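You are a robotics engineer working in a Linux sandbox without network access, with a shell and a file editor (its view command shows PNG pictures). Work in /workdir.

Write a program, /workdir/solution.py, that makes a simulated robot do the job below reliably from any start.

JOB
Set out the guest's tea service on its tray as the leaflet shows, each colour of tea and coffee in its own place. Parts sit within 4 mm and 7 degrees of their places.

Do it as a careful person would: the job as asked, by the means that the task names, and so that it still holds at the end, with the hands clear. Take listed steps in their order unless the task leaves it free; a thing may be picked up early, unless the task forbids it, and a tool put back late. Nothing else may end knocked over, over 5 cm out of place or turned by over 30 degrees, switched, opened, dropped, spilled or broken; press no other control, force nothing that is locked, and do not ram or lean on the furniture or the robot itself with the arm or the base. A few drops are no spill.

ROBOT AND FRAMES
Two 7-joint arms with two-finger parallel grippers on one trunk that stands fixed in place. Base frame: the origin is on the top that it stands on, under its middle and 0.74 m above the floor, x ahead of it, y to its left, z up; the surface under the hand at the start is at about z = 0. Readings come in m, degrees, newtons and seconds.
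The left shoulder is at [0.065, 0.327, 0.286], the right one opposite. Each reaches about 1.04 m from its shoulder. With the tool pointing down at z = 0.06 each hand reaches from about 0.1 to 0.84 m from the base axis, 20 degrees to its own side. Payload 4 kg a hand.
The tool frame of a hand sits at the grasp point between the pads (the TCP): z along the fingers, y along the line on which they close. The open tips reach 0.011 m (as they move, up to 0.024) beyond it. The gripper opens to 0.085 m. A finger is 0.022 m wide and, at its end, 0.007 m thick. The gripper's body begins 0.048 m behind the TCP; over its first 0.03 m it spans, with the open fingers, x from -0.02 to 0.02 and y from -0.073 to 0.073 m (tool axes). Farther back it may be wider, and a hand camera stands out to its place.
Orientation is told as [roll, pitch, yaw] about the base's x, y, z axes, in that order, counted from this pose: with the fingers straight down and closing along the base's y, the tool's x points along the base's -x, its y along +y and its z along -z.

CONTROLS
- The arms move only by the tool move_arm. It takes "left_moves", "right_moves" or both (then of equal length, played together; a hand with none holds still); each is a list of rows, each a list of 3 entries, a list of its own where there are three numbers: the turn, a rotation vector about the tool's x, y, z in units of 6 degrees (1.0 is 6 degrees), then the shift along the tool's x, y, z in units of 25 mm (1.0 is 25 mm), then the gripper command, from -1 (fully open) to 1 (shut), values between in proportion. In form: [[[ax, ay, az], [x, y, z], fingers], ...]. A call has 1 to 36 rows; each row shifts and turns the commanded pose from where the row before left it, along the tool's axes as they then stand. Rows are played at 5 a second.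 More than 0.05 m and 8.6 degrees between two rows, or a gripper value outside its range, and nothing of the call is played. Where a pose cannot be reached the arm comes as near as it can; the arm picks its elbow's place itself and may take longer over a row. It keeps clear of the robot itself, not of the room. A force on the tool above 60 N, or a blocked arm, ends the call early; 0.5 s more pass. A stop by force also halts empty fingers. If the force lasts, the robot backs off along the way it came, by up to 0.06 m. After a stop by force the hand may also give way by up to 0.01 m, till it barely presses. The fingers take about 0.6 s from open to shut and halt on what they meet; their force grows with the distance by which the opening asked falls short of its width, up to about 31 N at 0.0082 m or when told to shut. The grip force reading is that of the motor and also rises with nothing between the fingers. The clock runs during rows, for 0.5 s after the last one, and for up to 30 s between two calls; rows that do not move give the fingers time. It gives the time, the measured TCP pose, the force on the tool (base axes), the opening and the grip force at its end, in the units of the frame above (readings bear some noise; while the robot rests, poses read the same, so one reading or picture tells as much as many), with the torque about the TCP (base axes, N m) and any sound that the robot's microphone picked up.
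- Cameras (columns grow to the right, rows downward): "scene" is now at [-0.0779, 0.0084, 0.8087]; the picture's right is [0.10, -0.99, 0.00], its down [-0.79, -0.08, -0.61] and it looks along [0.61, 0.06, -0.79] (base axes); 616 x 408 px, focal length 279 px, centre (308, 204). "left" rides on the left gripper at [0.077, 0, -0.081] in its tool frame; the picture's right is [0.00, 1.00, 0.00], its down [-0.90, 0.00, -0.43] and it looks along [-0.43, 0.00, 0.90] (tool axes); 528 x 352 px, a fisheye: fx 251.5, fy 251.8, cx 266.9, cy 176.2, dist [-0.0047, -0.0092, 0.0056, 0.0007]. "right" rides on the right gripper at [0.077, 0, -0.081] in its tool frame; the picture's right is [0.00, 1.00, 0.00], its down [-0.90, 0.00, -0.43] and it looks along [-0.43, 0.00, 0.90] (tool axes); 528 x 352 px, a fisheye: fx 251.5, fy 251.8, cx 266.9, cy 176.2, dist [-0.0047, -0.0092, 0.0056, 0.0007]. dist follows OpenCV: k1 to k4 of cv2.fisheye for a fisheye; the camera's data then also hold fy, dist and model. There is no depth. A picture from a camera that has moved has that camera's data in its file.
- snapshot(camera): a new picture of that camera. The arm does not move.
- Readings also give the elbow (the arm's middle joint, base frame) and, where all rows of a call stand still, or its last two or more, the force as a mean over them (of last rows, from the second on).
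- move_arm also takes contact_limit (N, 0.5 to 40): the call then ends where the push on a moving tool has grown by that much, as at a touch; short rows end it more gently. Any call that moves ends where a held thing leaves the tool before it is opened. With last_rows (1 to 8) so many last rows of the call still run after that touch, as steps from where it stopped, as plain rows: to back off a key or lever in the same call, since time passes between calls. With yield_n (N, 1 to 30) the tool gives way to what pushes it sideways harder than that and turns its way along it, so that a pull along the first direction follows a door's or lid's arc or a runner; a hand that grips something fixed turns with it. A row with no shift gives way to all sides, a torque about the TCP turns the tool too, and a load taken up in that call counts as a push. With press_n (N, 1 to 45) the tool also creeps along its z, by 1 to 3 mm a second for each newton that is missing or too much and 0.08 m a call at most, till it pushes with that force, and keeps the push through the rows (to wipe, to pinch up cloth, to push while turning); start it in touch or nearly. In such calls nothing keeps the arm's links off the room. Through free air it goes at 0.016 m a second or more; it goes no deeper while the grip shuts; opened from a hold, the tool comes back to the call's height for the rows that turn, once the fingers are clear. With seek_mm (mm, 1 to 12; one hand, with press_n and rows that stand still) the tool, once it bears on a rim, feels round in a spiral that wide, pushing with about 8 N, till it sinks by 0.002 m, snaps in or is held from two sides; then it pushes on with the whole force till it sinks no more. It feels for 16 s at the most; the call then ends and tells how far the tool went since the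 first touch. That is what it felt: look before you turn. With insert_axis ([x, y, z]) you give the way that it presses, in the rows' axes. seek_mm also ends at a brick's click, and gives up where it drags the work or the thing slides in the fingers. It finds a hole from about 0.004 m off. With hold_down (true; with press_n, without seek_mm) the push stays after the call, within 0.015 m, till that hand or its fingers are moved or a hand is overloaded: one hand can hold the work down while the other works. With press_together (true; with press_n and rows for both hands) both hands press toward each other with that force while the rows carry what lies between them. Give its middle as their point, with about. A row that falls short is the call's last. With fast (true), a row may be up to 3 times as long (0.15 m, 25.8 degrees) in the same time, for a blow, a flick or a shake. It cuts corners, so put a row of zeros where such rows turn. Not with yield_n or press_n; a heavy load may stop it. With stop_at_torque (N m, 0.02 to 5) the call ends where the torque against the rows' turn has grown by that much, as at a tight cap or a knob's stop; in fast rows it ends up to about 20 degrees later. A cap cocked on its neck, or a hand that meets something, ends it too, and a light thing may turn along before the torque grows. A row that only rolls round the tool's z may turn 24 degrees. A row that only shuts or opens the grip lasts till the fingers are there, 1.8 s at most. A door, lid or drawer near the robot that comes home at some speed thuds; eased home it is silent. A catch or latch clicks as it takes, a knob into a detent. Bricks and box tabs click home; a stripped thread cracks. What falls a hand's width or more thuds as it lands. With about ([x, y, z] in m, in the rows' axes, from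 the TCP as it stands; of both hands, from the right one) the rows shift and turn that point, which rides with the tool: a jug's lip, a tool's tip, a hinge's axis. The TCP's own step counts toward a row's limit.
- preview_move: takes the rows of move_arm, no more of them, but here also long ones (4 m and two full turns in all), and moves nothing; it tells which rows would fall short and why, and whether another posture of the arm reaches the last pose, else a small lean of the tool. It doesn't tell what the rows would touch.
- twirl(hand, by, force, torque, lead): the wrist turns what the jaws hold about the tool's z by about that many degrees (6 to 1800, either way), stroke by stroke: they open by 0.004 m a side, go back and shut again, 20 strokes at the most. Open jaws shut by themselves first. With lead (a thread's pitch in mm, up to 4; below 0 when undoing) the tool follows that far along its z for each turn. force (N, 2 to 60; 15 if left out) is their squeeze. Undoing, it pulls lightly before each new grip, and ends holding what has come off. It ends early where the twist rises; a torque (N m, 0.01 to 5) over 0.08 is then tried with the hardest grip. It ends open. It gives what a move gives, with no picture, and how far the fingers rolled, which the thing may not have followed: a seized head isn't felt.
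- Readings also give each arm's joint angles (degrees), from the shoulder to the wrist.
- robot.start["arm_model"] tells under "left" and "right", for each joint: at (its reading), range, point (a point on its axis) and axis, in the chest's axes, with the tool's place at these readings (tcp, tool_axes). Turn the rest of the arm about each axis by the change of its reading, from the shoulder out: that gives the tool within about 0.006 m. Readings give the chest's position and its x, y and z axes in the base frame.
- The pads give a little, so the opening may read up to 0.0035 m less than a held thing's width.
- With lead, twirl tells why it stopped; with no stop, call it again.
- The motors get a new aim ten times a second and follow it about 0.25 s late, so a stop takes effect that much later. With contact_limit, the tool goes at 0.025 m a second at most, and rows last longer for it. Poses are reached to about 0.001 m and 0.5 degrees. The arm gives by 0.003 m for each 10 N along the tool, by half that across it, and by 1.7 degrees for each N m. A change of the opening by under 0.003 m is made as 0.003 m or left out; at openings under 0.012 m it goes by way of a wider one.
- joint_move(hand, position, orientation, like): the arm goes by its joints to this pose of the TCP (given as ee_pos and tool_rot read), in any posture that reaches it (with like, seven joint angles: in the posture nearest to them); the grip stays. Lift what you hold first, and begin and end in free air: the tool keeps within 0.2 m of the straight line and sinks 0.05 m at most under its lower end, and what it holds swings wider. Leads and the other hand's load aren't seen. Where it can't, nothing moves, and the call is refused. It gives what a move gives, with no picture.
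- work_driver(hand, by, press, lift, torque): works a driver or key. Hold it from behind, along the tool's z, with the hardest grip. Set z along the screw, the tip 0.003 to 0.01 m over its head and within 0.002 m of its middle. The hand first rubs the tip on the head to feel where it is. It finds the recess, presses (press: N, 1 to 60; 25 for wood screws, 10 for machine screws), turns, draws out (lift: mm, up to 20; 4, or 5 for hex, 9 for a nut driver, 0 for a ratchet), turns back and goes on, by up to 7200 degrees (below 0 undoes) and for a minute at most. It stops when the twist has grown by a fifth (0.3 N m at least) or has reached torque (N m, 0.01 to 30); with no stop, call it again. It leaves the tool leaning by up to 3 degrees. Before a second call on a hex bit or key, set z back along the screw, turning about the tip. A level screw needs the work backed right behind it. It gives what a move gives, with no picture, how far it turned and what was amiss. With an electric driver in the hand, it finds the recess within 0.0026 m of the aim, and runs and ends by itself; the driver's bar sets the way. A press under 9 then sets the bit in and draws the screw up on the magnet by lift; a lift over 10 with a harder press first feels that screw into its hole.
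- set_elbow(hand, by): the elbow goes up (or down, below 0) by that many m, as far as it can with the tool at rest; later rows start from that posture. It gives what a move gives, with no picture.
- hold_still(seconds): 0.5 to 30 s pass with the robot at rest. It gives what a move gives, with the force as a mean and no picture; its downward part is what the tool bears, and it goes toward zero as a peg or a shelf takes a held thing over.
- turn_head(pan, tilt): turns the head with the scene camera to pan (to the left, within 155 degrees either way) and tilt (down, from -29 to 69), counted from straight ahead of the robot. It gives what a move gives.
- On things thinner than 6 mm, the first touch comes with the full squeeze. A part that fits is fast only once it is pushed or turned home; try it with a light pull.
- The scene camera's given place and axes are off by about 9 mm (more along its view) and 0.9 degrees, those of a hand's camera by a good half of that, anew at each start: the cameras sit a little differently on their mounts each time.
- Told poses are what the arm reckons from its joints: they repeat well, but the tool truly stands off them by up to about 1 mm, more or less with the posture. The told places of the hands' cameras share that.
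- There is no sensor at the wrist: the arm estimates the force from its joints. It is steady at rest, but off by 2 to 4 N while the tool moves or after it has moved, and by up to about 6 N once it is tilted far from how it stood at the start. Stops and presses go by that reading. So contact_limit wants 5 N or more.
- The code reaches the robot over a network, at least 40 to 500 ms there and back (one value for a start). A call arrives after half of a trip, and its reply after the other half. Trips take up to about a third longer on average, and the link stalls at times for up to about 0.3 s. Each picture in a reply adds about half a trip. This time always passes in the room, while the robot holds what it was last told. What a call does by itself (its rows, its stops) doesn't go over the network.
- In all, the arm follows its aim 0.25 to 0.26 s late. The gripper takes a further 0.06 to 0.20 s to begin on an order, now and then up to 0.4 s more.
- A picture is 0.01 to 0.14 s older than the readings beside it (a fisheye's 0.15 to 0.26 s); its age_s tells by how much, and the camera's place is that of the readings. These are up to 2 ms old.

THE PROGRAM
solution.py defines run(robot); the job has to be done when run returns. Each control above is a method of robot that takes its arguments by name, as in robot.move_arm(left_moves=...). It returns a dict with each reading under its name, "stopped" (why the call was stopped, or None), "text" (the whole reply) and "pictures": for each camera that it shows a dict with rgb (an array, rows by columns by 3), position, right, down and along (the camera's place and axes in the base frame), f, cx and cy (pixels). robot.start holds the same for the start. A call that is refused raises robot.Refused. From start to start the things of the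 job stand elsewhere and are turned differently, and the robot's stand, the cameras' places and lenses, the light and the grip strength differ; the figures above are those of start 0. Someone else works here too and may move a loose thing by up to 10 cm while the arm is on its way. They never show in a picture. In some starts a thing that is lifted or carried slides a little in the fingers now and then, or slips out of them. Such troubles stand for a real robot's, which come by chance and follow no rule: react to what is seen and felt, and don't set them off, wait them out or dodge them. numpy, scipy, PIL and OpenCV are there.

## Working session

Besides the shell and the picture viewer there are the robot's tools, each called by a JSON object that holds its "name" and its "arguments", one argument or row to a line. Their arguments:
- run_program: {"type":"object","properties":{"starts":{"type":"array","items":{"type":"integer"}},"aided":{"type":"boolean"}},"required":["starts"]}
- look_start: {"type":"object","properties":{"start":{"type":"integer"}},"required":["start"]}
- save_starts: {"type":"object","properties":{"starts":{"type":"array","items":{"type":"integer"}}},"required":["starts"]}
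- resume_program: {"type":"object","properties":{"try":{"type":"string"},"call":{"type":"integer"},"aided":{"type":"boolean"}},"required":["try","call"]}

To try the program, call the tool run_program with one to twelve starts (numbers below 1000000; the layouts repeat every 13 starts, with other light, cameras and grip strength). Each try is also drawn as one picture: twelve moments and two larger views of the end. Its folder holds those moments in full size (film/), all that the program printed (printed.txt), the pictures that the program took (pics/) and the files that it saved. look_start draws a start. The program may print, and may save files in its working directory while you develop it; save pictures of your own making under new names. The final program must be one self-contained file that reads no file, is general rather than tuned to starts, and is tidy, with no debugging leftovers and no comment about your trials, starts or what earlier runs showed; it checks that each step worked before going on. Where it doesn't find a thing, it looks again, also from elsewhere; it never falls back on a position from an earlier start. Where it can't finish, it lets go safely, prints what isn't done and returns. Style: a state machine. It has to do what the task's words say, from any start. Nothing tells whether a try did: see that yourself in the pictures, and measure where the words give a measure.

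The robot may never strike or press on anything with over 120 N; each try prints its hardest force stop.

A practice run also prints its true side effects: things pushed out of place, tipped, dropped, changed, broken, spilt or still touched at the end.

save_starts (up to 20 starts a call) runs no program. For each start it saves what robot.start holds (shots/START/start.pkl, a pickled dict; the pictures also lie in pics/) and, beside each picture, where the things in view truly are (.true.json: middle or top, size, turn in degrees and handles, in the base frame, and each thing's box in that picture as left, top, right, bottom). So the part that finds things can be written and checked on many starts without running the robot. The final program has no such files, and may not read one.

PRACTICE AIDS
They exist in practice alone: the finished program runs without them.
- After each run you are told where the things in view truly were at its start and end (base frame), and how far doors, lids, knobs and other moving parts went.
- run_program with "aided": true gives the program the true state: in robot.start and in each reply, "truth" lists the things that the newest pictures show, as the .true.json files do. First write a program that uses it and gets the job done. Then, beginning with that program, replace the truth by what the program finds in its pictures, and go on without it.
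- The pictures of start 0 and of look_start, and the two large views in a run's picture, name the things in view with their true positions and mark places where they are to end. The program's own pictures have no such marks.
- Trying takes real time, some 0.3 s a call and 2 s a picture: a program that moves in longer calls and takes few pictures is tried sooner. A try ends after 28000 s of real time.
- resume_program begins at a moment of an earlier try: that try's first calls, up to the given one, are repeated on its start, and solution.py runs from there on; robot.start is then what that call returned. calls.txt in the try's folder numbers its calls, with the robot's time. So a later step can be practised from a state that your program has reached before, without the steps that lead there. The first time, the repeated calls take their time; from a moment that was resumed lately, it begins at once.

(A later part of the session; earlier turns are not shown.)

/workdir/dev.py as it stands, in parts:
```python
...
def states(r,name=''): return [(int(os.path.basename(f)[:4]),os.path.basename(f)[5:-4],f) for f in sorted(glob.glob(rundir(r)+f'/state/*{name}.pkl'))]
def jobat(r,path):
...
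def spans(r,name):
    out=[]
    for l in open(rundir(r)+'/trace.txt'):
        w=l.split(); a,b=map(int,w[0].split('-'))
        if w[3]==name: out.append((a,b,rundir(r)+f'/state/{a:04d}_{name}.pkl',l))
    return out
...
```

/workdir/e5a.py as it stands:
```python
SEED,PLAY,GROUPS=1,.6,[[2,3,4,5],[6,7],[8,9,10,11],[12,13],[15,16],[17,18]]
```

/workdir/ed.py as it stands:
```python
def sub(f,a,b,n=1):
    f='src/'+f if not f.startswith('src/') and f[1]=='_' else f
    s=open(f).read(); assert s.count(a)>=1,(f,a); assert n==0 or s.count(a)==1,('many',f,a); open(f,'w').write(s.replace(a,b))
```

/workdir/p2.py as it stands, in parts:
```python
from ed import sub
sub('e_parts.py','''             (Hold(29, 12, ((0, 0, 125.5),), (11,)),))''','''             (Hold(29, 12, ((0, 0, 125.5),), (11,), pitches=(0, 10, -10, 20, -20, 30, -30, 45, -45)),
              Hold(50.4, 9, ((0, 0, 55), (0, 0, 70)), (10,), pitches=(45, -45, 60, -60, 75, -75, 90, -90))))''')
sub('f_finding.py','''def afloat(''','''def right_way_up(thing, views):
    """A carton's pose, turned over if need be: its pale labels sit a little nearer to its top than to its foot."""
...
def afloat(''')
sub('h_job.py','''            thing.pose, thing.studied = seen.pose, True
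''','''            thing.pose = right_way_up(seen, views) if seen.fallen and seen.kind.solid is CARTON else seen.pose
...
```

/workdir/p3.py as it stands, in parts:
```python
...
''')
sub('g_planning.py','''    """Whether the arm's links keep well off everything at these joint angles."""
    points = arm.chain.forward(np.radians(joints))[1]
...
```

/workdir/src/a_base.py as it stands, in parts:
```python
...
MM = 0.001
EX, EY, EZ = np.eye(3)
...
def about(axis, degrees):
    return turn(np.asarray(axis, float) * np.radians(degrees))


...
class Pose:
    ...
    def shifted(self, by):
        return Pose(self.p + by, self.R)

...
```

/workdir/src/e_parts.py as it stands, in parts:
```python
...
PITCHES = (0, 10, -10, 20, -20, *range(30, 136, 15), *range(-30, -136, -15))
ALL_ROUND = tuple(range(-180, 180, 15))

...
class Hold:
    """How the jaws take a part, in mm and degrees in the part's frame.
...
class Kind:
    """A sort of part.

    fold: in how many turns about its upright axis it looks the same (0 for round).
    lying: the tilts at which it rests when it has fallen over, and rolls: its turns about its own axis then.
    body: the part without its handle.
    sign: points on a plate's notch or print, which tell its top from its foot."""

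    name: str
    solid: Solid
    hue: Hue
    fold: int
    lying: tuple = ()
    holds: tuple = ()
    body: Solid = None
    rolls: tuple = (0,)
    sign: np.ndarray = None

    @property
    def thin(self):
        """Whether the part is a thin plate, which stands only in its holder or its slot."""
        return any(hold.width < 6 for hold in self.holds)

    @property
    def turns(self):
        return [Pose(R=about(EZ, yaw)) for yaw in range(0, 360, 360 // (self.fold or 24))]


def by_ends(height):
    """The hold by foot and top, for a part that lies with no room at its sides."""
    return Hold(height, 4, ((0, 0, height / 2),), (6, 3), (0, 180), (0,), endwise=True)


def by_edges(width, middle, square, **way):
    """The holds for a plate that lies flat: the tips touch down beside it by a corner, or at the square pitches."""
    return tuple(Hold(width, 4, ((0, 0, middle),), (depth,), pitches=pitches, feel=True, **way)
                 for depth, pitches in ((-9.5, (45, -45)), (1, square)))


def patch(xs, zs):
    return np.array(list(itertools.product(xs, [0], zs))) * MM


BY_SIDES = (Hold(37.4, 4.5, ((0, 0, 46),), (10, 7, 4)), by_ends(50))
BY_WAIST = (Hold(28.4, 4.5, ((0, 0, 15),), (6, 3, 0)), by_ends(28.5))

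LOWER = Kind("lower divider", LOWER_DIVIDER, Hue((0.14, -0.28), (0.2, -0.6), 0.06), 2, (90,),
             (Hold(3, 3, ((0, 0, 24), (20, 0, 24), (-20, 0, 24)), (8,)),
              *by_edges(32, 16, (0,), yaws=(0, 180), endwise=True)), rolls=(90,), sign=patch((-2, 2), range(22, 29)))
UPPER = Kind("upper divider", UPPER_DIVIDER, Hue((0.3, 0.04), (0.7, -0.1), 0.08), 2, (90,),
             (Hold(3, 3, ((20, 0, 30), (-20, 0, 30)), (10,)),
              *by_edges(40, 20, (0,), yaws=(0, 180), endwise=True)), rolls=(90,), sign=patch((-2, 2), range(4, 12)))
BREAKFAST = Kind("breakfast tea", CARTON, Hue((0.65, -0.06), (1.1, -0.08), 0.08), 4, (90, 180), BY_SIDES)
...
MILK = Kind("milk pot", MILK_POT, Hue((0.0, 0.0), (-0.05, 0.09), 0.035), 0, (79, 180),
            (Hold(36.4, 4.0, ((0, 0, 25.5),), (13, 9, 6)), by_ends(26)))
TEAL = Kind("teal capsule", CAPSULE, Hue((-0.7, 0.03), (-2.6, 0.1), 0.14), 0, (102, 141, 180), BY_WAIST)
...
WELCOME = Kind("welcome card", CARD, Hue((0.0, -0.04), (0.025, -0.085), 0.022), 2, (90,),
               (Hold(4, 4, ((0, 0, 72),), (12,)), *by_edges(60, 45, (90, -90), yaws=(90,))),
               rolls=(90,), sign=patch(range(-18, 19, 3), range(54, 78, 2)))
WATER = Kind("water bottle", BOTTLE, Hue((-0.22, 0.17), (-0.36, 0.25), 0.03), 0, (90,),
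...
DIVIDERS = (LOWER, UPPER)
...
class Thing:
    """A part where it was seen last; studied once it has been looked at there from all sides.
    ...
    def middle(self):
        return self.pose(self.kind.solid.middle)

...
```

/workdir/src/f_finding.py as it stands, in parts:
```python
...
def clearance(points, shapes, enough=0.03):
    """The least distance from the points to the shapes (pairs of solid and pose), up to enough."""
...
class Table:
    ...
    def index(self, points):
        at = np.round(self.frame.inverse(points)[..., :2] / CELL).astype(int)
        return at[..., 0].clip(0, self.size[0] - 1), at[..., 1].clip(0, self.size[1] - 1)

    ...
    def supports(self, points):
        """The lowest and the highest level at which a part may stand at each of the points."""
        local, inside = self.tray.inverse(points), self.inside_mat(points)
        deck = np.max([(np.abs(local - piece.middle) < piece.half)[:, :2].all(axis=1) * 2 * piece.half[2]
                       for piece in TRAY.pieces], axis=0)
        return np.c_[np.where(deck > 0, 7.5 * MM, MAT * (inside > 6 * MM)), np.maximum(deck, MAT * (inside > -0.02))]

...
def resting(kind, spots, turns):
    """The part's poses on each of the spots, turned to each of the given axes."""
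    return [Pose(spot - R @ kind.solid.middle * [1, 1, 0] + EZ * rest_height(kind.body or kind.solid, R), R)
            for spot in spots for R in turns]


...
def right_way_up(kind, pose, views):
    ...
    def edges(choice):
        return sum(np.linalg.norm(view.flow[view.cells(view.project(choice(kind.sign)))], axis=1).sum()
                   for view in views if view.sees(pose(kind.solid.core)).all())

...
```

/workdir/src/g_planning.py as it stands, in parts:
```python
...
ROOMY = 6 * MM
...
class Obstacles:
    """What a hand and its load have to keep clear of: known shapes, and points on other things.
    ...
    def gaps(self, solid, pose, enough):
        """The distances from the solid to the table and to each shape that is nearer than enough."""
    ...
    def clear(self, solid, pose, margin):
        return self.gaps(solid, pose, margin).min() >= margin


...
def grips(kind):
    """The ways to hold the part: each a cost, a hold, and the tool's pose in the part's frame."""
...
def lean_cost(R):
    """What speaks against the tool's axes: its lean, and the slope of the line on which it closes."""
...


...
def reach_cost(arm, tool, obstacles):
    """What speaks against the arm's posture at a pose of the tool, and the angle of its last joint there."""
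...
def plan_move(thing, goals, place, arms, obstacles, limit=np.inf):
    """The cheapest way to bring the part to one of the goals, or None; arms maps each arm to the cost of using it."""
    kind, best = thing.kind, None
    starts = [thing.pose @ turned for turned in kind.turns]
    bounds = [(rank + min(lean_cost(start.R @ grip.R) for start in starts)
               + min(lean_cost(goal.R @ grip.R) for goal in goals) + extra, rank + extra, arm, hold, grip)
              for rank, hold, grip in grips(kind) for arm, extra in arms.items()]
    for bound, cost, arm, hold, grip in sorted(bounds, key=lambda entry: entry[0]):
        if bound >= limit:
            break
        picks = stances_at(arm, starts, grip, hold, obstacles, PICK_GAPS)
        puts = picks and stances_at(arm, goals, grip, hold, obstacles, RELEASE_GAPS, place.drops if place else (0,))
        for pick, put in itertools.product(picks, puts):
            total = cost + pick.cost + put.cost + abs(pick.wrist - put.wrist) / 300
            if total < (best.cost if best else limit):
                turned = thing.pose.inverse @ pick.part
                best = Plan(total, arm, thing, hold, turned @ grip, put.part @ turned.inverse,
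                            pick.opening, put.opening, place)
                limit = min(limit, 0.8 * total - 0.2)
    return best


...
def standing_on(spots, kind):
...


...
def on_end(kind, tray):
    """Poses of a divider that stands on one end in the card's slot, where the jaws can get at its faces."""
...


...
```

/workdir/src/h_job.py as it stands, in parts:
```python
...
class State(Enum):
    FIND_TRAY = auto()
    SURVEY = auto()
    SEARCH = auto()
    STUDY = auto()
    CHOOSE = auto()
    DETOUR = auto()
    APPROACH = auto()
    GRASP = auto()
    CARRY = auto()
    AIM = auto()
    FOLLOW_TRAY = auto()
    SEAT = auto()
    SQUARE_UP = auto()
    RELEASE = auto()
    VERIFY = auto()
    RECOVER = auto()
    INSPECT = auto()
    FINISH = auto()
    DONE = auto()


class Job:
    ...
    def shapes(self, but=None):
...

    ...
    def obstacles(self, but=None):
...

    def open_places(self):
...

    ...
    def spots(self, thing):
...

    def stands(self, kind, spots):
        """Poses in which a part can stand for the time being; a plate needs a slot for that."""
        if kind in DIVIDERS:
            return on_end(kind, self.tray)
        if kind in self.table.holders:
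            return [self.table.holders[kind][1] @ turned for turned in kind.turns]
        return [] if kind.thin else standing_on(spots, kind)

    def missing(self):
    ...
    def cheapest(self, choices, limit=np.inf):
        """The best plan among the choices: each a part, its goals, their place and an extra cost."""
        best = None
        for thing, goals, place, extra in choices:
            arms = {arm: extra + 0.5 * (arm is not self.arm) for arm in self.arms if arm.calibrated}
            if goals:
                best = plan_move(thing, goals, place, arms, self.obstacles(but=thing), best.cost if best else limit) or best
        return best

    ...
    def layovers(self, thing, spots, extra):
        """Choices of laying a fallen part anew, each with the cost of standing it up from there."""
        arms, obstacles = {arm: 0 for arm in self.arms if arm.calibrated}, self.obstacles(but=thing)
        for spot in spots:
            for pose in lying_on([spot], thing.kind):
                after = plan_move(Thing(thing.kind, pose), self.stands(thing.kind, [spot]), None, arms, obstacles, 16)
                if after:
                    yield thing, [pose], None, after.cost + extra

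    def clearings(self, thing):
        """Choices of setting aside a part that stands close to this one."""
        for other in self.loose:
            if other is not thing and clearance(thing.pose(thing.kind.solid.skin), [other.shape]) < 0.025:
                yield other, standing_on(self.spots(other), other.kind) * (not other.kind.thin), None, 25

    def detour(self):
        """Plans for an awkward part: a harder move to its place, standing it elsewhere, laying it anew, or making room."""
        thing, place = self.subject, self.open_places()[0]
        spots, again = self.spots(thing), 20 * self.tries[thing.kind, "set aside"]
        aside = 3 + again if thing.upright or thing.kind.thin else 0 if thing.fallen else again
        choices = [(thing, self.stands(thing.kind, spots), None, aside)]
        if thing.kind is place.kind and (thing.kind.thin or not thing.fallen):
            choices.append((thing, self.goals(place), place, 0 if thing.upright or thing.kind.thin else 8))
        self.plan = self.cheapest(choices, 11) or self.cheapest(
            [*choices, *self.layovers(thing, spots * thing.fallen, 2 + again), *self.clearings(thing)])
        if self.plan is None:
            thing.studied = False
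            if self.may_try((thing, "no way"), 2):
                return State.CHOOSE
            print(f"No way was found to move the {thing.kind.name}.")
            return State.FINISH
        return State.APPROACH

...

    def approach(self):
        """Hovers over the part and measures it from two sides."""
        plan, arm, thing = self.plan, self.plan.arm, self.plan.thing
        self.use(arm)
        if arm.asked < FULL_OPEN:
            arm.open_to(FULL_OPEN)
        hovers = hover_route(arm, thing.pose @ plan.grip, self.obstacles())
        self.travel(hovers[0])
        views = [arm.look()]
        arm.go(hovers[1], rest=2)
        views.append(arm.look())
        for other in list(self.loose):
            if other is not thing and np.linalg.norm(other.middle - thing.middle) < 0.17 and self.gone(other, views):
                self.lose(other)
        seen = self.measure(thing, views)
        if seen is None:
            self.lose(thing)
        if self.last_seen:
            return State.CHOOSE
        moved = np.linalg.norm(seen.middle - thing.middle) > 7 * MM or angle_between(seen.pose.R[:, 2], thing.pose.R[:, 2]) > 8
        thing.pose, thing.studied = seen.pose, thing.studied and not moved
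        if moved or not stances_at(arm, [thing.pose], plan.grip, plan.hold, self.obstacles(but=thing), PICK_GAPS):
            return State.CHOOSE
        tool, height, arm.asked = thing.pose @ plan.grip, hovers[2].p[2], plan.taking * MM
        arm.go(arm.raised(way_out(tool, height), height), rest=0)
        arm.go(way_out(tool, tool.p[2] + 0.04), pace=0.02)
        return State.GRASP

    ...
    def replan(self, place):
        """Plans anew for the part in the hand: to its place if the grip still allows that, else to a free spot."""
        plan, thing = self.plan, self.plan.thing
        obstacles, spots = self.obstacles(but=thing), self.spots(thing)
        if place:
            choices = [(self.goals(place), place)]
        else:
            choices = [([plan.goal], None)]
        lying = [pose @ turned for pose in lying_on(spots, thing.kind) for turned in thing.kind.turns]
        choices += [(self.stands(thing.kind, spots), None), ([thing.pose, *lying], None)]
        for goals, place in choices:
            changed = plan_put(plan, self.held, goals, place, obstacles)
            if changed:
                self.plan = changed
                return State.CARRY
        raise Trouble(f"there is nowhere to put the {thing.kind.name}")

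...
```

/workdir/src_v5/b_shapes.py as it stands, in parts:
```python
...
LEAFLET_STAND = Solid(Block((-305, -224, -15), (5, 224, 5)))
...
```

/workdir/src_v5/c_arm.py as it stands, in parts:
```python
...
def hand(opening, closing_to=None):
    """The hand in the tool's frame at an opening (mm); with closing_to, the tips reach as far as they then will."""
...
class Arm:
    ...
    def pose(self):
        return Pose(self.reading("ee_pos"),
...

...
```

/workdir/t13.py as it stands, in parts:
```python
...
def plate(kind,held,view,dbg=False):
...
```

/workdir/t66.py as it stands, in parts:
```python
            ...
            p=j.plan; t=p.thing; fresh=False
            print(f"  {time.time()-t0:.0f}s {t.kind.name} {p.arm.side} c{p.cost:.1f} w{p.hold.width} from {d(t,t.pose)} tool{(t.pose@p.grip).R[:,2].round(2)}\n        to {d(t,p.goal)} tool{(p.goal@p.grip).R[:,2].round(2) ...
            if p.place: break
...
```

```bash
cd /workdir && python3 - <<'E'
from ed import sub
sub('e_parts.py','''BY_WAIST = (Hold(28.4, 4.5, ((0, 0, 15),), (6, 3, 0)), by_ends(28.5))''','''BY_WAIST = (Hold(28.4, 4.5, ((0, 0, 15),), (6, 3, 0)), by_ends(28.5),
            Hold(36.2, 4, ((0, 0, 0.5),), (8, 5), pitches=FROM_BELOW))''')
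sub('e_parts.py','''(13, 9, 6)), by_ends(26)))''','''(13, 9, 6)), by_ends(26),
             Hold(29.5, 4.5, ((0, 0, 8),), (4, 1), pitches=FROM_BELOW)))''')
sub('e_parts.py','''ALL_ROUND = tuple''','''FROM_BELOW = (*range(120, 181, 15), *range(-120, -180, -15))
ALL_ROUND = tuple''')
E
cat > t68.py <<'E'
# t68.py SEED RUNS word... : chains of plans for parts lying at random along their carry route
from dev import *
import io,contextlib
g=np.random.default_rng(int(sys.argv[1])); runs=sys.argv[2].split(','); N=int(os.environ.get('N',3))
def d(t,P): return f"{P(t.kind.solid.middle)[:2].round(2)}t{P.tilt:.0f}"
def scene(r,word):
    c=[s for s in spans(r,'choose') if 'APPROACH' in s[3] and word in s[3] and 'STAGE' not in s[3]]
    a=c[g.integers(len(c))][0]; j=jobat(r,[f for n,nm,f in states(r) if n==a and nm=='approach'][0]); j.tries.clear(); j.last_seen=[]; j.setbacks=[]
    return j,j.plan.thing
def lay(j,t,tilt):
    a,b=t.middle,j.plan.goal.p
    for i in range(400):
        p=(a+(b-a)*g.uniform()+g.normal(0,.04,3))*[1,1,0]; R=about(EZ,g.uniform(0,360))@about(EY,tilt)@about(EZ,g.choice(t.kind.rolls))
        P=resting(t.kind,[p],[R])[0]; skin=P(t.kind.solid.skin); h=j.table.supports(skin)[:,1]
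        if h.max()-h.min()>1e-4 and np.mean(h==h.max())<.75: continue
        P=P.shifted(EZ*h.max())
        if h.max()<.03 and j.table.top[j.table.index(p)] and clearance(P(t.kind.solid.skin),j.shapes(but=t)+[(LEAFLET_STAND,j.table.leaflet),*j.table.holders.values()])>0: return P
for word in sys.argv[3:]:
  for r in runs:
    for rep in range(N):
        j,t=scene(r,word); t.pose=lay(j,t,t.kind.lying[rep%len(t.kind.lying)]); place=j.open_places()[0]
        if t.pose is None: continue
        keep=[o for o in j.loose if o.kind is t.kind and o is not t]
        for o in keep: j.loose.remove(o); j.bystanders.append(o)
        out=f"{r[-2:]} {t.kind.name} {t.middle.round(3)} z{t.pose.R[:,2].round(2)}:"; st=State.CHOOSE; t0=time.time()
        for i in range(30):
            if st is State.STUDY: j.subject.studied=True; st=State.CHOOSE
            elif st is State.APPROACH:
                p=j.plan; out+=f" [{'' if p.thing is t else p.thing.kind.name[:5]}{p.arm.side[0]}{p.cost:.0f} w{p.hold.width:.0f} {'PLACE' if p.place else d(p.thing,p.goal)}]"
                if p.place: break
                p.thing.pose,p.thing.studied=p.goal,False; j.tries[p.thing.kind,'set aside']+=1; st=State.CHOOSE
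            elif st in(State.CHOOSE,State.DETOUR):
                if st is State.DETOUR: j.tries[j.subject,'no way']=5
                with contextlib.redirect_stdout(io.StringIO()): st=getattr(j,st.name.lower())()
            else: out+=' FAIL'; break
        print(out,f'{time.time()-t0:.0f}s',flush=True)
E
(timeout 560 python3 t68.py 1 024_start52,024_start57 lower upper card > v/a.txt 2>&1 &  timeout 560 python3 t68.py 2 024_start54,024_start61 milk gold > v/b.txt 2>&1; wait); cat v/a.txt v/b.txt | cut -c1-200
```

```text
52 lower divider [0.419 0.259 0.011] z[ 0.37 -0.93  0.  ]: FAIL 2s
52 lower divider [0.349 0.264 0.002] z[-0.99 -0.13  0.  ]: [l15 w32 [0.45 0.07]t90] [l7 w3 PLACE] 2s
52 lower divider [0.39  0.347 0.011] z[-0.97  0.23  0.  ]: FAIL 2s
57 lower divider [0.567 0.451 0.016] z[0.84 0.55 0.  ]: [camoml25 w37 [ 0.3  -0.02]t0] [l15 w32 [0.45 0.32]t90] [l7 w3 PLACE] 4s
57 lower divider [0.412 0.513 0.011] z[ 0.68 -0.73  0.  ]: FAIL 2s
57 lower divider [0.503 0.531 0.011] z[ 0.97 -0.22  0.  ]: [breakl25 w37 [0.54 0.63]t0] [camoml25 w37 [ 0.3  -0.02]t0] FAIL 6s
52 upper divider [0.485 0.307 0.011] z[0.99 0.13 0.  ]: [camoml25 w37 [0.34 0.41]t0] [l15 w40 [0.45 0.08]t90] [l7 w3 PLACE] 4s
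52 upper divider [0.42  0.267 0.011] z[ 0.65 -0.76  0.  ]: FAIL 1s
52 upper divider [0.473 0.274 0.011] z[-0.43 -0.9   0.  ]: [camoml25 w37 [0.34 0.41]t0] FAIL 2s
57 upper divider [0.423 0.524 0.011] z[0.15 0.99 0.  ]: FAIL 1s
57 upper divider [0.414 0.576 0.011] z[ 1.   -0.06  0.  ]: FAIL 1s
57 upper divider [0.424 0.525 0.011] z[ 0.12 -0.99  0.  ]: FAIL 1s
52 welcome card [ 0.56  -0.069  0.017] z[-0.22 -0.98  0.  ]: [r29 w60 [ 0.58 -0.17]t0] [l0 w4 PLACE] 1s
52 welcome card [ 0.534 -0.202  0.011] z[ 1. -0.  0.]: FAIL 1s
52 welcome card [ 0.48  -0.176  0.011] z[ 0.02 -1.    0.  ]: [r15 w60 [ 0.58 -0.17]t0] [l0 w4 PLACE] 1s
57 welcome card [0.573 0.198 0.017] z[-0.95  0.3   0.  ]: [l21 w60 [ 0.3  -0.01]t90] [l35 w60 [0.59 0.08]t1] [l0 w4 PLACE] 2s
57 welcome card [0.552 0.273 0.017] z[0.08 1.   0.  ]: FAIL 2s
57 welcome card [0.593 0.074 0.011] z[-0.85  0.53  0.  ]: [l21 w60 [ 0.3  -0.01]t90] [l35 w60 [0.59 0.08]t1] [l0 w4 PLACE] 14s
54 milk pot [0.573 0.518 0.025] z[-0.13 -0.97  0.19]: [l6 w36 [0.53 0.68]t0] [l3 w36 PLACE] 13s
54 milk pot [0.686 0.602 0.022] z[-0. -0. -1.]: [l20 w30 [0.51 0.68]t79] [l6 w36 [0.51 0.68]t0] [l0 w36 PLACE] 37s
54 milk pot [0.587 0.439 0.031] z[-0.98 -0.07  0.19]: [l7 w36 [0.35 0.67]t0] [l0 w36 PLACE] 2s
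61 milk pot [0.569 0.516 0.031] z[-0.97  0.18  0.19]: [l6 w36 [0.35 0.83]t0] [l0 w36 PLACE] 3s
61 milk pot [0.583 0.877 0.022] z[-0. -0. -1.]: [l20 w30 [0.35 0.83]t79] [l6 w36 [0.35 0.83]t0] [l2 w36 PLACE] 32s
61 milk pot [0.573 0.777 0.025] z[0.21 0.96 0.19]: [l16 w36 [0.47 0.84]t79] [l6 w36 [0.46 0.84]t0] [l2 w36 PLACE] 28s
54 gold capsule [0.722 0.67  0.024] z[ 0.97  0.12 -0.21]: [l16 w36 [0.61 0.63]t102] [l9 w28 [0.66 0.66]t0] [l1 w28 PLACE] 11s
54 gold capsule [0.682 0.506 0.024] z[-0.47 -0.42 -0.78]: [l17 w36 [0.6  0.59]t102] [l9 w28 [0.64 0.63]t0] [l1 w28 PLACE] 15s
54 gold capsule [0.591 0.586 0.023] z[-0.  0. -1.]: [l23 w36 [0.59 0.59]t102] [l13 w28 [0.63 0.63]t0] [l1 w28 PLACE] 26s
61 gold capsule [0.68  0.794 0.024] z[-0.92  0.33 -0.21]: [l9 w28 [0.66 0.79]t0] [l1 w28 PLACE] 3s
61 gold capsule [0.62  0.725 0.024] z[ 0.63  0.03 -0.78]: [l26 w36 [0.55 0.83]t102] [l14 w28 [0.55 0.83]t0] [l1 w28 PLACE] 33s
61 gold capsule [0.587 0.71  0.023] z[-0. -0. -1.]: FAIL 22s
```

```bash
cd /workdir && python3 - <<'E'
from ed import sub
sub('h_job.py','None, arms, obstacles, 16)','None, arms, obstacles, 24)')
s=open('t68.py').read()
s=s.replace("else: out+=' FAIL'; break","else:\n                sp=j.spots(t); lo=list(j.layovers(t,sp,0)); out+=f' FAIL spots {[s[:2].round(2).tolist() for s in sp]} after {[round(c[3]) for c in lo]}'; break")
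open('t68.py','w').write(s)
E
(timeout 560 python3 t68.py 1 024_start52,024_start57 lower upper card > v/a.txt 2>&1 &  timeout 560 python3 t68.py 2 024_start54,024_start61,024_start60 lower upper card > v/b.txt 2>&1; wait); cat v/a.txt v/b.txt | cut -c1-200
```

```text
52 lower divider [0.419 0.259 0.011] z[ 0.37 -0.93  0.  ]: FAIL spots [[0.31, 0.34], [0.33, 0.4], [0.25, 0.35]] after [12, 12, 12, 13, 12, 13, 12, 12, 12, 12] 4s
52 lower divider [0.349 0.264 0.002] z[-0.99 -0.13  0.  ]: [l15 w32 [0.45 0.07]t90] [l7 w3 PLACE] 2s
52 lower divider [0.39  0.347 0.011] z[-0.97  0.23  0.  ]: FAIL spots [[0.31, 0.36], [0.34, 0.42], [0.28, 0.41]] after [12, 12, 12, 12, 12, 12, 12, 12] 3s
57 lower divider [0.567 0.451 0.016] z[0.84 0.55 0.  ]: [camoml25 w37 [ 0.3  -0.02]t0] [l15 w32 [0.45 0.32]t90] [l7 w3 PLACE] 5s
57 lower divider [0.412 0.513 0.011] z[ 0.68 -0.73  0.  ]: FAIL spots [[0.3, 0.04], [0.2, 0.65], [0.3, -0.02]] after [12, 12, 12, 12, 12, 12, 12, 12] 5s
57 lower divider [0.503 0.531 0.011] z[ 0.97 -0.22  0.  ]: [breakl25 w37 [0.54 0.63]t0] [camoml25 w37 [ 0.3  -0.02]t0] FAIL spots [[0.2, 0.65], [0.14, 0.65], [0.29, -0.14]] after [12, 12, 12, 13, 12, 
52 upper divider [0.485 0.307 0.011] z[0.99 0.13 0.  ]: [camoml25 w37 [0.34 0.41]t0] [l15 w40 [0.45 0.08]t90] [l7 w3 PLACE] 5s
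52 upper divider [0.42  0.267 0.011] z[ 0.65 -0.76  0.  ]: FAIL spots [[0.31, 0.34], [0.33, 0.4], [0.25, 0.35]] after [12, 12, 12, 13, 12, 13, 12, 12, 12, 12] 4s
52 upper divider [0.473 0.274 0.011] z[-0.43 -0.9   0.  ]: [camoml25 w37 [0.34 0.41]t0] FAIL spots [[0.23, 0.35], [0.21, 0.41], [0.17, 0.36]] after [12, 12, 12, 12, 13, 12, 12, 13, 12, 12, 12, 12] 4s
57 upper divider [0.423 0.524 0.011] z[0.15 0.99 0.  ]: FAIL spots [[0.3, 0.04], [0.2, 0.65], [0.3, -0.02]] after [12, 12, 12, 12, 12, 12] 3s
57 upper divider [0.414 0.576 0.011] z[ 1.   -0.06  0.  ]: FAIL spots [[0.2, 0.65], [0.3, 0.04], [0.14, 0.65]] after [12, 12, 12, 12] 3s
57 upper divider [0.424 0.525 0.011] z[ 0.12 -0.99  0.  ]: FAIL spots [[0.3, 0.04], [0.2, 0.65], [0.3, -0.02]] after [12, 12, 12, 12, 12, 12] 4s
52 welcome card [ 0.56  -0.069  0.017] z[-0.22 -0.98  0.  ]: [r29 w60 [ 0.58 -0.17]t0] [l0 w4 PLACE] 1s
52 welcome card [ 0.534 -0.202  0.011] z[ 1. -0.  0.]: FAIL spots [[0.3, -0.3], [0.3, -0.36], [0.24, -0.3]] after [] 2s
52 welcome card [ 0.48  -0.176  0.011] z[ 0.02 -1.    0.  ]: [r15 w60 [ 0.58 -0.17]t0] [l0 w4 PLACE] 1s
57 welcome card [0.573 0.198 0.017] z[-0.95  0.3   0.  ]: [l21 w60 [ 0.3  -0.01]t90] [l35 w60 [0.59 0.08]t1] [l0 w4 PLACE] 3s
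57 welcome card [0.552 0.273 0.017] z[0.08 1.   0.  ]: FAIL spots [[0.59, 0.59], [0.32, 0.05], [0.65, 0.59]] after [11, 11, 11, 11, 11, 12, 11, 11, 11, 11, 12, 11] 3s
57 welcome card [0.593 0.074 0.011] z[-0.85  0.53  0.  ]: [l21 w60 [ 0.3  -0.01]t90] [l35 w60 [0.59 0.08]t1] [l0 w4 PLACE] 17s
54 lower divider [0.45  0.526 0.011] z[1.   0.02 0.  ]: [l24 w32 [0.45 0.32]t90] [l7 w3 PLACE] 2s
54 lower divider [0.411 0.632 0.011] z[-0.13  0.99  0.  ]: [mint l25 w37 [0.27 0.67]t0] FAIL spots [[0.19, 0.64], [0.34, 0.07], [0.33, -0.03]] after [12, 12, 12, 12, 12, 12] 7s
54 lower divider [0.404 0.614 0.011] z[ 0.59 -0.81  0.  ]: [mint l25 w37 [0.23 0.67]t0] FAIL spots [[0.34, 0.67], [0.34, 0.07], [0.33, -0.03]] after [12, 12, 12, 12, 12, 12, 12, 12, 12, 12] 7s
61 lower divider [0.4   0.812 0.011] z[-0.89  0.46  0.  ]: [mint l25 w37 [0.21 0.83]t0] FAIL spots [[0.34, 0.83], [0.31, 0.75], [0.1, 0.79]] after [12, 12, 12, 12, 12, 12, 12, 12, 12, 12] 6s
61 lower divider [0.417 0.683 0.011] z[ 0.05 -1.    0.  ]: FAIL spots [[0.31, 0.71], [0.31, 0.77], [0.34, 0.83]] after [12, 12, 12, 12, 12, 12, 12, 12, 12, 12, 12, 12, 12, 12] 3s
61 lower divider [0.449 0.711 0.011] z[1.   0.09 0.  ]: FAIL spots [[0.31, 0.71], [0.31, 0.77], [0.34, 0.83]] after [12, 12, 12, 12, 12, 12, 12, 12, 12, 12, 12, 12, 12, 12] 3s
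60 lower divider [0.436 0.666 0.011] z[-0.19 -0.98  0.  ]: [camoml25 w37 [0.27 0.84]t0] FAIL spots [[0.34, 0.78], [0.29, 0.14], [0.3, 0.08]] after [] 5s
60 lower divider [0.416 0.697 0.011] z[-0.99  0.17  0.  ]: FAIL spots [[0.33, 0.82], [0.27, 0.84], [0.29, 0.14]] after [12, 23, 12, 23, 12, 12, 12, 12] 4s
60 lower divider [0.423 0.689 0.011] z[1.   0.01 0.  ]: [l16 w32 [0.44 0.46]t90] [l7 w3 PLACE] 2s
54 upper divider [0.473 0.557 0.011] z[-1.    0.01  0.  ]: [l17 w40 [0.45 0.32]t90] [l8 w3 PLACE] 3s
54 upper divider [0.483 0.561 0.011] z[-0.86 -0.5   0.  ]: [breakl25 w37 [0.22 0.67]t0] [camoml25 w37 [0.35 0.06]t0] [l15 w40 [0.45 0.32]t90] [l8 w3 PLACE] 8s
54 upper divider [0.462 0.511 0.011] z[-0.35 -0.94  0.  ]: [camoml25 w37 [0.35 0.67]t0] FAIL spots [[0.22, 0.67], [0.34, 0.07], [0.33, -0.03]] after [12, 12, 12, 12, 12, 12] 6s
61 upper divider [0.45  0.674 0.011] z[-0.3   0.95  0.  ]: FAIL spots [[0.31, 0.71], [0.31, 0.77], [0.34, 0.83]] after [12, 12, 12, 12, 12, 12, 12, 12, 12, 12, 12, 12, 12, 12] 3s
61 upper divider [0.479 0.735 0.011] z[ 0.87 -0.49  0.  ]: [breakl25 w37 [0.34 0.83]t0] FAIL spots [[0.3, 0.71], [0.24, 0.76], [0.22, 0.82]] after [12, 12, 12, 12, 12, 13, 12, 13, 12, 12, 12, 12] 6s
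61 upper divider [0.488 0.724 0.011] z[0.97 0.22 0.  ]: [camoml25 w37 [0.34 0.83]t0] [l15 w40 [0.45 0.47]t90] [l23 w3 [0.45 0.47]t90] [l43 w3 [0.45 0.47]t90] [l63 w3 [0.45 0.47]t90] [l83 w3 [0.45 0.47
60 upper divider [0.446 0.641 0.011] z[-0.06 -1.    0.  ]: [camoml25 w37 [0.27 0.84]t0] FAIL spots [[0.29, 0.14], [0.34, 0.78], [0.3, 0.08]] after [] 4s
60 upper divider [0.447 0.64  0.011] z[0.06 1.   0.  ]: [camoml25 w37 [0.27 0.84]t0] FAIL spots [[0.29, 0.14], [0.34, 0.78], [0.3, 0.08]] after [] 3s
60 upper divider [0.461 0.642 0.011] z[0. 1. 0.]: [camoml25 w37 [0.27 0.84]t0] FAIL spots [[0.29, 0.14], [0.34, 0.78], [0.3, 0.08]] after [] 3s
54 welcome card [0.56  0.202 0.017] z[-0.45 -0.89  0.  ]: [l22 w60 [0.65 0.59]t90] [l14 w60 PLACE] 2s
54 welcome card [0.576 0.257 0.017] z[-0.65  0.76  0.  ]: [l21 w60 [0.65 0.59]t90] [l14 w60 PLACE] 2s
54 welcome card [0.569 0.247 0.017] z[ 0.75 -0.66  0.  ]: [l22 w60 [0.65 0.59]t90] [l14 w60 PLACE] 2s
61 welcome card [0.549 0.398 0.017] z[ 0.08 -1.    0.  ]: FAIL spots [[0.59, 0.74], [0.65, 0.74], [0.31, 0.71]] after [11, 11, 11, 11, 11, 12, 11, 11, 12, 11] 2s
61 welcome card [0.516 0.233 0.011] z[1.   0.06 0.  ]: FAIL spots [[0.3, 0.08], [0.51, 0.22], [0.59, 0.74]] after [15, 11, 12, 11, 21, 12, 11, 11, 11, 11, 11, 11] 1s
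61 welcome card [0.585 0.231 0.011] z[ 0.98 -0.21  0.  ]: FAIL spots [[0.3, 0.08], [0.51, 0.22], [0.59, 0.74]] after [15, 11, 12, 11, 21, 12, 11, 11, 11, 11, 11, 11] 1s
60 welcome card [0.544 0.202 0.011] z[0.17 0.98 0.  ]: [saucel25 w34 [0.58 0.08]t0] FAIL spots [[0.31, 0.14], [0.3, 0.08], [0.3, 0.02]] after [11, 11, 11, 11, 11, 11, 11, 12, 11, 11] 3s
60 welcome card [0.475 0.222 0.011] z[ 0.99 -0.13  0.  ]: [r22 w60 [0.31 0.14]t90] [r35 w60 [0.6 0.2]t0] [l0 w4 PLACE] 1s
60 welcome card [0.534 0.229 0.011] z[ 0.96 -0.3   0.  ]: FAIL spots [[0.31, 0.14], [0.3, 0.08], [0.3, 0.02]] after [11, 11, 11, 11, 11, 11, 11, 12, 11, 11] 1s
```

```bash
cd /workdir && python3 - <<'E'
from ed import sub
sub('e_parts.py','''def by_edges(width, middle, square, **way):
    """The holds for a plate that lies flat: the tips touch down beside it by a corner, or at the square pitches."""
    return tuple(Hold(width, 4, ((0, 0, middle),), (depth,), pitches=pitches, feel=True, **way)
                 for depth, pitches in ((-9.5, (45, -45)), (1, square)))


def patch(xs, zs):
    return np.array(list(itertools.product(xs, [0], zs))) * MM
''','''def face(xs, zs):
    """Points in the middle plane of a plate."""
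    return tuple(itertools.product(xs, [0], zs))


def by_edges(width, spots, square, **way):
    """The holds for a plate that lies flat: the tips touch down beside it by a corner, or at the square pitches."""
    return tuple(Hold(width, 4, spots, (depth,), pitches=pitches, feel=True, **way)
                 for depth, pitches in ((-9.5, (45, -45)), (1, square)))
''')
sub('e_parts.py','''             (Hold(3, 3, ((0, 0, 24), (20, 0, 24), (-20, 0, 24)), (8,)),
              *by_edges(32, 16, (0,), yaws=(0, 180), endwise=True)), rolls=(90,), sign=patch((-2, 2), range(22, 29)))''',
'''             (Hold(3, 3, face((0, 20, -20), [24]), (8,)),
              *by_edges(32, face(ALONG, [16]), (0,), yaws=(0, 180), endwise=True)),
             rolls=(90,), sign=face((-2, 2), range(22, 29)))''')
sub('e_parts.py','''             (Hold(3, 3, ((20, 0, 30), (-20, 0, 30)), (10,)),
              *by_edges(40, 20, (0,), yaws=(0, 180), endwise=True)), rolls=(90,), sign=patch((-2, 2), range(4, 12)))''',
'''             (Hold(3, 3, face((20, -20), [30]), (10,)),
              *by_edges(40, face(ALONG, [20]), (0,), yaws=(0, 180), endwise=True)),
             rolls=(90,), sign=face((-2, 2), range(4, 12)))''')
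sub('e_parts.py','''*by_edges(60, 45, (90, -90), yaws=(90,))),
               rolls=(90,), sign=patch(range''','''*by_edges(60, face([0], (45, 60, 25, 75, 10)), (90, -90), yaws=(90,))),
               rolls=(90,), sign=face(range''')
sub('e_parts.py','''ALL_ROUND = tuple''','''ALONG = (0, 20, -20, 38, -38)
ALL_ROUND = tuple''')
sub('e_parts.py','sign: np.ndarray = None','sign: tuple = ()')
sub('e_parts.py','points on a plate\'s notch','points (mm) on a plate\'s notch')
sub('f_finding.py','choice(kind.sign)','choice(np.array(kind.sign) * MM)')
s=open('t68.py').read()
s=s.replace("out+=f' FAIL spots {[s[:2].round(2).tolist() for s in sp]} after {[round(c[3]) for c in lo]}'; break","""out+=f' FAIL {len(sp)} spots {len(lo)} layovers'
                ob=j.obstacles(but=t); best=[]
                for c,h,gr in grips(t.kind):
                    for T in t.kind.turns:
                        P=t.pose@T@gr
                        if lean_cost(P.R)<1:
                            jaws=hand(h.width+4,h.width); o=sorted((round(Obstacles([s]).gaps(jaws,P,ROOMY)[1:].min(initial=.006)/MM,1),NAMES.get(id(s[0]),'mat')) for s in ob.shapes)[0]
                            best.append((o,[round(reach_cost(a,P,ob)[0],1) for a in j.arms]))
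                out+=str(sorted(best,key=lambda b:-b[0][0])[:2]).replace('np.float64',''); break""").replace("def d(t,P)","import dev; NAMES=dev._NAMED\ndef d(t,P)")
open('t68.py','w').write(s)
E
(timeout 560 python3 t68.py 1 024_start52,024_start57 lower upper card > v/a.txt 2>&1 &  timeout 560 python3 t68.py 2 024_start54,024_start61,024_start60 lower upper card > v/b.txt 2>&1; wait); cat v/a.txt v/b.txt | grep -c 'PLACE'; cat v/a.txt v/b.txt | grep -v PLACE | cut -c1-220
```

```text
18
52 lower divider [0.419 0.259 0.011] z[ 0.37 -0.93  0.  ]: FAIL 3 spots 12 layovers[(((0.5), 'TRAY'), [(0.2), (0.2)]), (((0.5), 'TRAY'), [(0.0), (0.0)])] 7s
52 lower divider [0.39  0.347 0.011] z[-0.97  0.23  0.  ]: FAIL 3 spots 12 layovers[(((0.5), 'mat'), [inf, (0.0)]), (((0.5), 'mat'), [inf, (0.1)])] 9s
57 lower divider [0.412 0.513 0.011] z[ 0.68 -0.73  0.  ]: FAIL 3 spots 10 layovers[(((0.5), 'mat'), [inf, inf]), (((0.5), 'mat'), [inf, (0.0)])] 11s
57 lower divider [0.503 0.531 0.011] z[ 0.97 -0.22  0.  ]: [breakl25 w37 [0.54 0.63]t0] [camoml25 w37 [ 0.3  -0.02]t0] FAIL 3 spots 8 layovers[(((-1.5), 'UPPER_DIVIDER'), [inf, (0.1)]), (((-1.5), 'UPPER_DIVIDER'), [inf, 
52 upper divider [0.42  0.267 0.011] z[ 0.65 -0.76  0.  ]: FAIL 3 spots 12 layovers[(((0.5), 'mat'), [(0.3), (0.1)]), (((0.5), 'mat'), [(0.0), (0.0)])] 9s
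52 upper divider [0.473 0.274 0.011] z[-0.43 -0.9   0.  ]: [camoml25 w37 [0.34 0.41]t0] FAIL 3 spots 14 layovers[(((0.5), 'TRAY'), [inf, (0.3)]), (((0.5), 'TRAY'), [inf, (0.0)])] 17s
57 upper divider [0.423 0.524 0.011] z[0.15 0.99 0.  ]: FAIL 3 spots 8 layovers[(((0.5), 'mat'), [inf, (0.0)]), (((0.5), 'mat'), [inf, (0.2)])] 13s
57 upper divider [0.414 0.576 0.011] z[ 1.   -0.06  0.  ]: FAIL 3 spots 6 layovers[(((0.5), 'mat'), [inf, (0.1)]), (((0.5), 'mat'), [inf, (0.0)])] 9s
57 upper divider [0.424 0.525 0.011] z[ 0.12 -0.99  0.  ]: FAIL 3 spots 8 layovers[(((0.5), 'mat'), [inf, (0.3)]), (((0.5), 'mat'), [inf, (0.0)])] 11s
52 welcome card [ 0.534 -0.202  0.011] z[ 1. -0.  0.]: FAIL 3 spots 1 layovers[(((1.0), 'mat'), [(0.0), inf]), (((1.0), 'mat'), [inf, inf])] 6s
54 lower divider [0.411 0.632 0.011] z[-0.13  0.99  0.  ]: [mint l25 w37 [0.27 0.67]t0] FAIL 3 spots 10 layovers[(((6.0), 'BOTTLE'), [inf, (0.0)]), (((6.0), 'BOTTLE'), [inf, (0.2)])] 22s
54 lower divider [0.404 0.614 0.011] z[ 0.59 -0.81  0.  ]: [mint l25 w37 [0.23 0.67]t0] FAIL 3 spots 14 layovers[(((0.5), 'mat'), [inf, inf]), (((0.5), 'mat'), [inf, (0.0)])] 21s
61 lower divider [0.4   0.812 0.011] z[-0.89  0.46  0.  ]: [mint l25 w37 [0.21 0.83]t0] FAIL 3 spots 12 layovers[(((0.5), 'mat'), [inf, (0.0)]), (((0.5), 'mat'), [inf, inf])] 19s
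61 lower divider [0.417 0.683 0.011] z[ 0.05 -1.    0.  ]: FAIL 3 spots 14 layovers[(((1.7), 'mat'), [inf, (0.1)]), (((1.7), 'mat'), [inf, (0.0)])] 13s
61 lower divider [0.449 0.711 0.011] z[1.   0.09 0.  ]: FAIL 3 spots 14 layovers[(((-1.5), 'UPPER_DIVIDER'), [inf, (0.1)]), (((-1.5), 'UPPER_DIVIDER'), [inf, (0.0)])] 12s
60 lower divider [0.436 0.666 0.011] z[-0.19 -0.98  0.  ]: [camoml25 w37 [0.27 0.84]t0] FAIL 3 spots 2 layovers[(((0.0), 'HOLDER'), [inf, (0.1)]), (((0.0), 'HOLDER'), [inf, (0.0)])] 21s
60 lower divider [0.416 0.697 0.011] z[-0.99  0.17  0.  ]: FAIL 3 spots 8 layovers[(((0.5), 'mat'), [inf, (0.0)]), (((0.5), 'mat'), [inf, (0.2)])] 13s
54 upper divider [0.462 0.511 0.011] z[-0.35 -0.94  0.  ]: [camoml25 w37 [0.35 0.67]t0] FAIL 3 spots 8 layovers[(((0.5), 'mat'), [inf, (0.1)]), (((0.5), 'mat'), [inf, (0.0)])] 19s
61 upper divider [0.45  0.674 0.011] z[-0.3   0.95  0.  ]: FAIL 3 spots 14 layovers[(((0.5), 'mat'), [inf, (0.0)]), (((0.5), 'mat'), [inf, (0.3)])] 9s
61 upper divider [0.479 0.735 0.011] z[ 0.87 -0.49  0.  ]: [breakl25 w37 [0.34 0.83]t0] FAIL 3 spots 12 layovers[(((0.5), 'mat'), [inf, inf]), (((0.5), 'mat'), [inf, (0.0)])] 14s
61 upper divider [0.488 0.724 0.011] z[0.97 0.22 0.  ]: [camoml25 w37 [0.34 0.83]t0] [l15 w40 [0.45 0.47]t90] [l23 w3 [0.45 0.47]t90] [l43 w3 [0.45 0.47]t90] [l63 w3 [0.45 0.47]t90] [l83 w3 [0.45 0.47]t90] 26s
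60 upper divider [0.446 0.641 0.011] z[-0.06 -1.    0.  ]: [camoml25 w37 [0.27 0.84]t0] FAIL 3 spots 2 layovers[(((-2.8), 'TRAY'), [inf, (0.0)]), (((-3.6), 'TRAY'), [inf, (0.1)])] 11s
60 upper divider [0.447 0.64  0.011] z[0.06 1.   0.  ]: [camoml25 w37 [0.27 0.84]t0] FAIL 3 spots 2 layovers[(((-4.1), 'TRAY'), [inf, (0.0)]), (((-4.7), 'TRAY'), [inf, (0.0)])] 10s
60 upper divider [0.461 0.642 0.011] z[0. 1. 0.]: [camoml25 w37 [0.27 0.84]t0] FAIL 3 spots 2 layovers[(((-3.4), 'TRAY'), [inf, (0.0)]), (((-3.4), 'TRAY'), [inf, (0.2)])] 11s
61 welcome card [0.549 0.398 0.017] z[ 0.08 -1.    0.  ]: FAIL 3 spots 10 layovers[(((-5.0), 'TRAY'), [inf, (0.0)]), (((-5.0), 'TRAY'), [inf, (0.0)])] 5s
61 welcome card [0.585 0.231 0.011] z[ 0.98 -0.21  0.  ]: FAIL 3 spots 13 layovers[(((1.0), 'mat'), [inf, (0.0)]), (((1.0), 'mat'), [inf, inf])] 4s
60 welcome card [0.534 0.229 0.011] z[ 0.96 -0.3   0.  ]: FAIL 3 spots 13 layovers[(((1.0), 'mat'), [inf, (0.0)]), (((1.0), 'mat'), [inf, inf])] 4s
```

```bash
cd /workdir && sed -i 's/rolls=(90,)/rolls=(90, -90)/' src/e_parts.py && python3 - <<'E'
from ed import sub
sub('h_job.py','''    def stands(self, kind, spots):
        """Poses in which a part can stand for the time being; a plate needs a slot for that."""
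        if kind in DIVIDERS:
            return on_end(kind, self.tray)
        if kind in self.table.holders:
            return [self.table.holders[kind][1] @ turned for turned in kind.turns]
        return [] if kind.thin else standing_on(spots, kind)
''','''    def stands(self, thing, spots):
        """Poses in which the part can stand for the time being; a plate needs its holder or a slot for that."""
        kind, holders = thing.kind, self.table.holders
        if not kind.thin:
            return standing_on(spots, kind)
        poses = [holders[kind][1] @ turned for turned in kind.turns if kind in holders]
        return poses + on_end(kind, self.tray) * (kind in DIVIDERS and abs(thing.pose.R[2, 1]) > 0.3)
''')
sub('h_job.py','''                after = plan_move(Thing(thing.kind, pose), self.stands(thing.kind, [spot]), None, arms, obstacles, 24)
''','''                laid = Thing(thing.kind, pose)
                after = plan_move(laid, self.stands(laid, [spot]), None, arms, obstacles, 24)
''')
sub('h_job.py','[(thing, self.stands(thing.kind, spots), None, aside)]','[(thing, self.stands(thing, spots), None, aside)]')
sub('h_job.py','[(self.stands(thing.kind, spots), None),','[(self.stands(thing, spots), None),')
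sub('g_planning.py','''    kind, best = thing.kind, None
    starts''','''    if not goals:
        return None
    kind, best = thing.kind, None
    starts''')
sub('h_job.py','''            if goals:
                best = plan_move(''','''            best = plan_move(''')
E
(timeout 570 python3 t68.py 1 024_start52,024_start57 lower upper card > v/a.txt 2>&1 &  timeout 570 python3 t68.py 2 024_start54,024_start61,024_start60 lower upper card > v/b.txt 2>&1; wait); cat v/a.txt v/b.txt | grep -c 'PLACE'; cat v/a.txt v/b.txt | grep -v PLACE | cut -c1-220;  cat v/a.txt v/b.txt | grep PLACE | awk '{print $NF}' | tr '\n' ' '
```

```text
0
Traceback (most recent call last):
  File "/workdir/t68.py", line 35, in <module>
    with contextlib.redirect_stdout(io.StringIO()): st=getattr(j,st.name.lower())()
                                                       ~~~~~~~~~~~~~~~~~~~~~~~~~~^^
  File "<string>", line 2111, in detour
  File "<string>", line 1850, in stands
TypeError: can't multiply sequence by non-int of type 'numpy.bool'
Traceback (most recent call last):
  File "/workdir/t68.py", line 35, in <module>
    with contextlib.redirect_stdout(io.StringIO()): st=getattr(j,st.name.lower())()
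                                                       ~~~~~~~~~~~~~~~~~~~~~~~~~~^^
  File "<string>", line 2111, in detour
  File "<string>", line 1850, in stands
TypeError: can't multiply sequence by non-int of type 'numpy.bool'
```

```bash
cd /workdir && python3 - <<'E'
from ed import sub
sub('h_job.py','''        return poses + on_end(kind, self.tray) * (kind in DIVIDERS and abs(thing.pose.R[2, 1]) > 0.3)
''','''        if kind in DIVIDERS and abs(thing.pose.R[2, 1]) > 0.3:
            poses += on_end(kind, self.tray)
        return poses
''')
sub('h_job.py','''            if other is not thing and clearance(thing.pose(thing.kind.solid.skin), [other.shape]) < 0.025:
                yield other, standing_on(self.spots(other), other.kind) * (not other.kind.thin), None, 25
''','''            if other is not thing and not other.kind.thin and clearance(skin, [other.shape]) < 0.025:
                yield other, standing_on(self.spots(other), other.kind), None, 25
''')
sub('h_job.py','''stands close to this one."""
''','''stands close to this one."""
        skin = thing.pose(thing.kind.solid.skin)
''')
E
(timeout 570 python3 t68.py 1 024_start52,024_start57 lower upper card > v/a.txt 2>&1 &  timeout 570 python3 t68.py 2 024_start54,024_start61,024_start60 lower upper card > v/b.txt 2>&1; wait); cat v/a.txt v/b.txt | grep -c 'PLACE'; cat v/a.txt v/b.txt | grep -v PLACE | cut -c1-220;  cat v/a.txt v/b.txt | grep PLACE | awk '{print $NF}' | tr '\n' ' '
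```

```text
37
52 lower divider [0.45  0.311 0.011] z[1.   0.04 0.  ]: FAIL 3 spots 24 layovers[(((-1.7), 'HOLDER'), [inf, (0.0)]), (((-1.7), 'HOLDER'), [inf, (0.0)])] 25s
57 upper divider [0.45  0.5   0.011] z[-0.07 -1.    0.  ]: FAIL 3 spots 16 layovers[(((-3.9), 'TRAY'), [inf, (0.2)]), (((-3.9), 'TRAY'), [inf, (0.0)])] 25s
52 welcome card [ 0.582 -0.078  0.017] z[-0.99 -0.13  0.  ]: FAIL 3 spots 2 layovers[(((1.0), 'TRAY'), [(0.3), (0.1)]), (((1.0), 'TRAY'), [(0.0), (0.0)])] 8s
54 upper divider [0.45  0.505 0.011] z[-0.06 -1.    0.  ]: FAIL 3 spots 24 layovers[(((-2.4), 'TRAY'), [inf, (0.2)]), (((-2.4), 'TRAY'), [inf, (0.0)])] 18s
61 upper divider [0.451 0.649 0.011] z[-0.04 -1.    0.  ]: FAIL 3 spots 28 layovers[(((-3.8), 'TRAY'), [inf, (0.2)]), (((-3.8), 'TRAY'), [inf, (0.0)])] 19s
61 upper divider [0.465 0.659 0.011] z[0. 1. 0.]: [camoml25 w37 [0.34 0.83]t0] FAIL 3 spots 24 layovers[(((-1.6), 'TRAY'), [inf, (0.0)]), (((-1.6), 'TRAY'), [inf, (0.2)])] 36s
60 upper divider [0.438 0.645 0.011] z[-0.3  -0.95  0.  ]: [camoml25 w37 [0.27 0.84]t0] FAIL 3 spots 4 layovers[(((-2.2), 'HOLDER'), [inf, (0.0)]), (((-2.7), 'HOLDER'), [inf, (0.0)])] 24s
54 welcome card [0.463 0.25  0.029] z[-0.99 -0.17  0.  ]: FAIL 3 spots 24 layovers[(((-12.9), 'BOTTLE'), [inf, inf]), (((-15.2), 'BOTTLE'), [inf, inf])] 17s
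23s 23s 27s 32s 21s 29s 23s 24s 24s 25s 14s 5s 7s 12s 11s 35s 20s 9s 18s 23s 23s 27s 13s 24s 32s 17s 9s 26s 20s 6s 15s 14s 6s 11s 8s 5s 13s 
```

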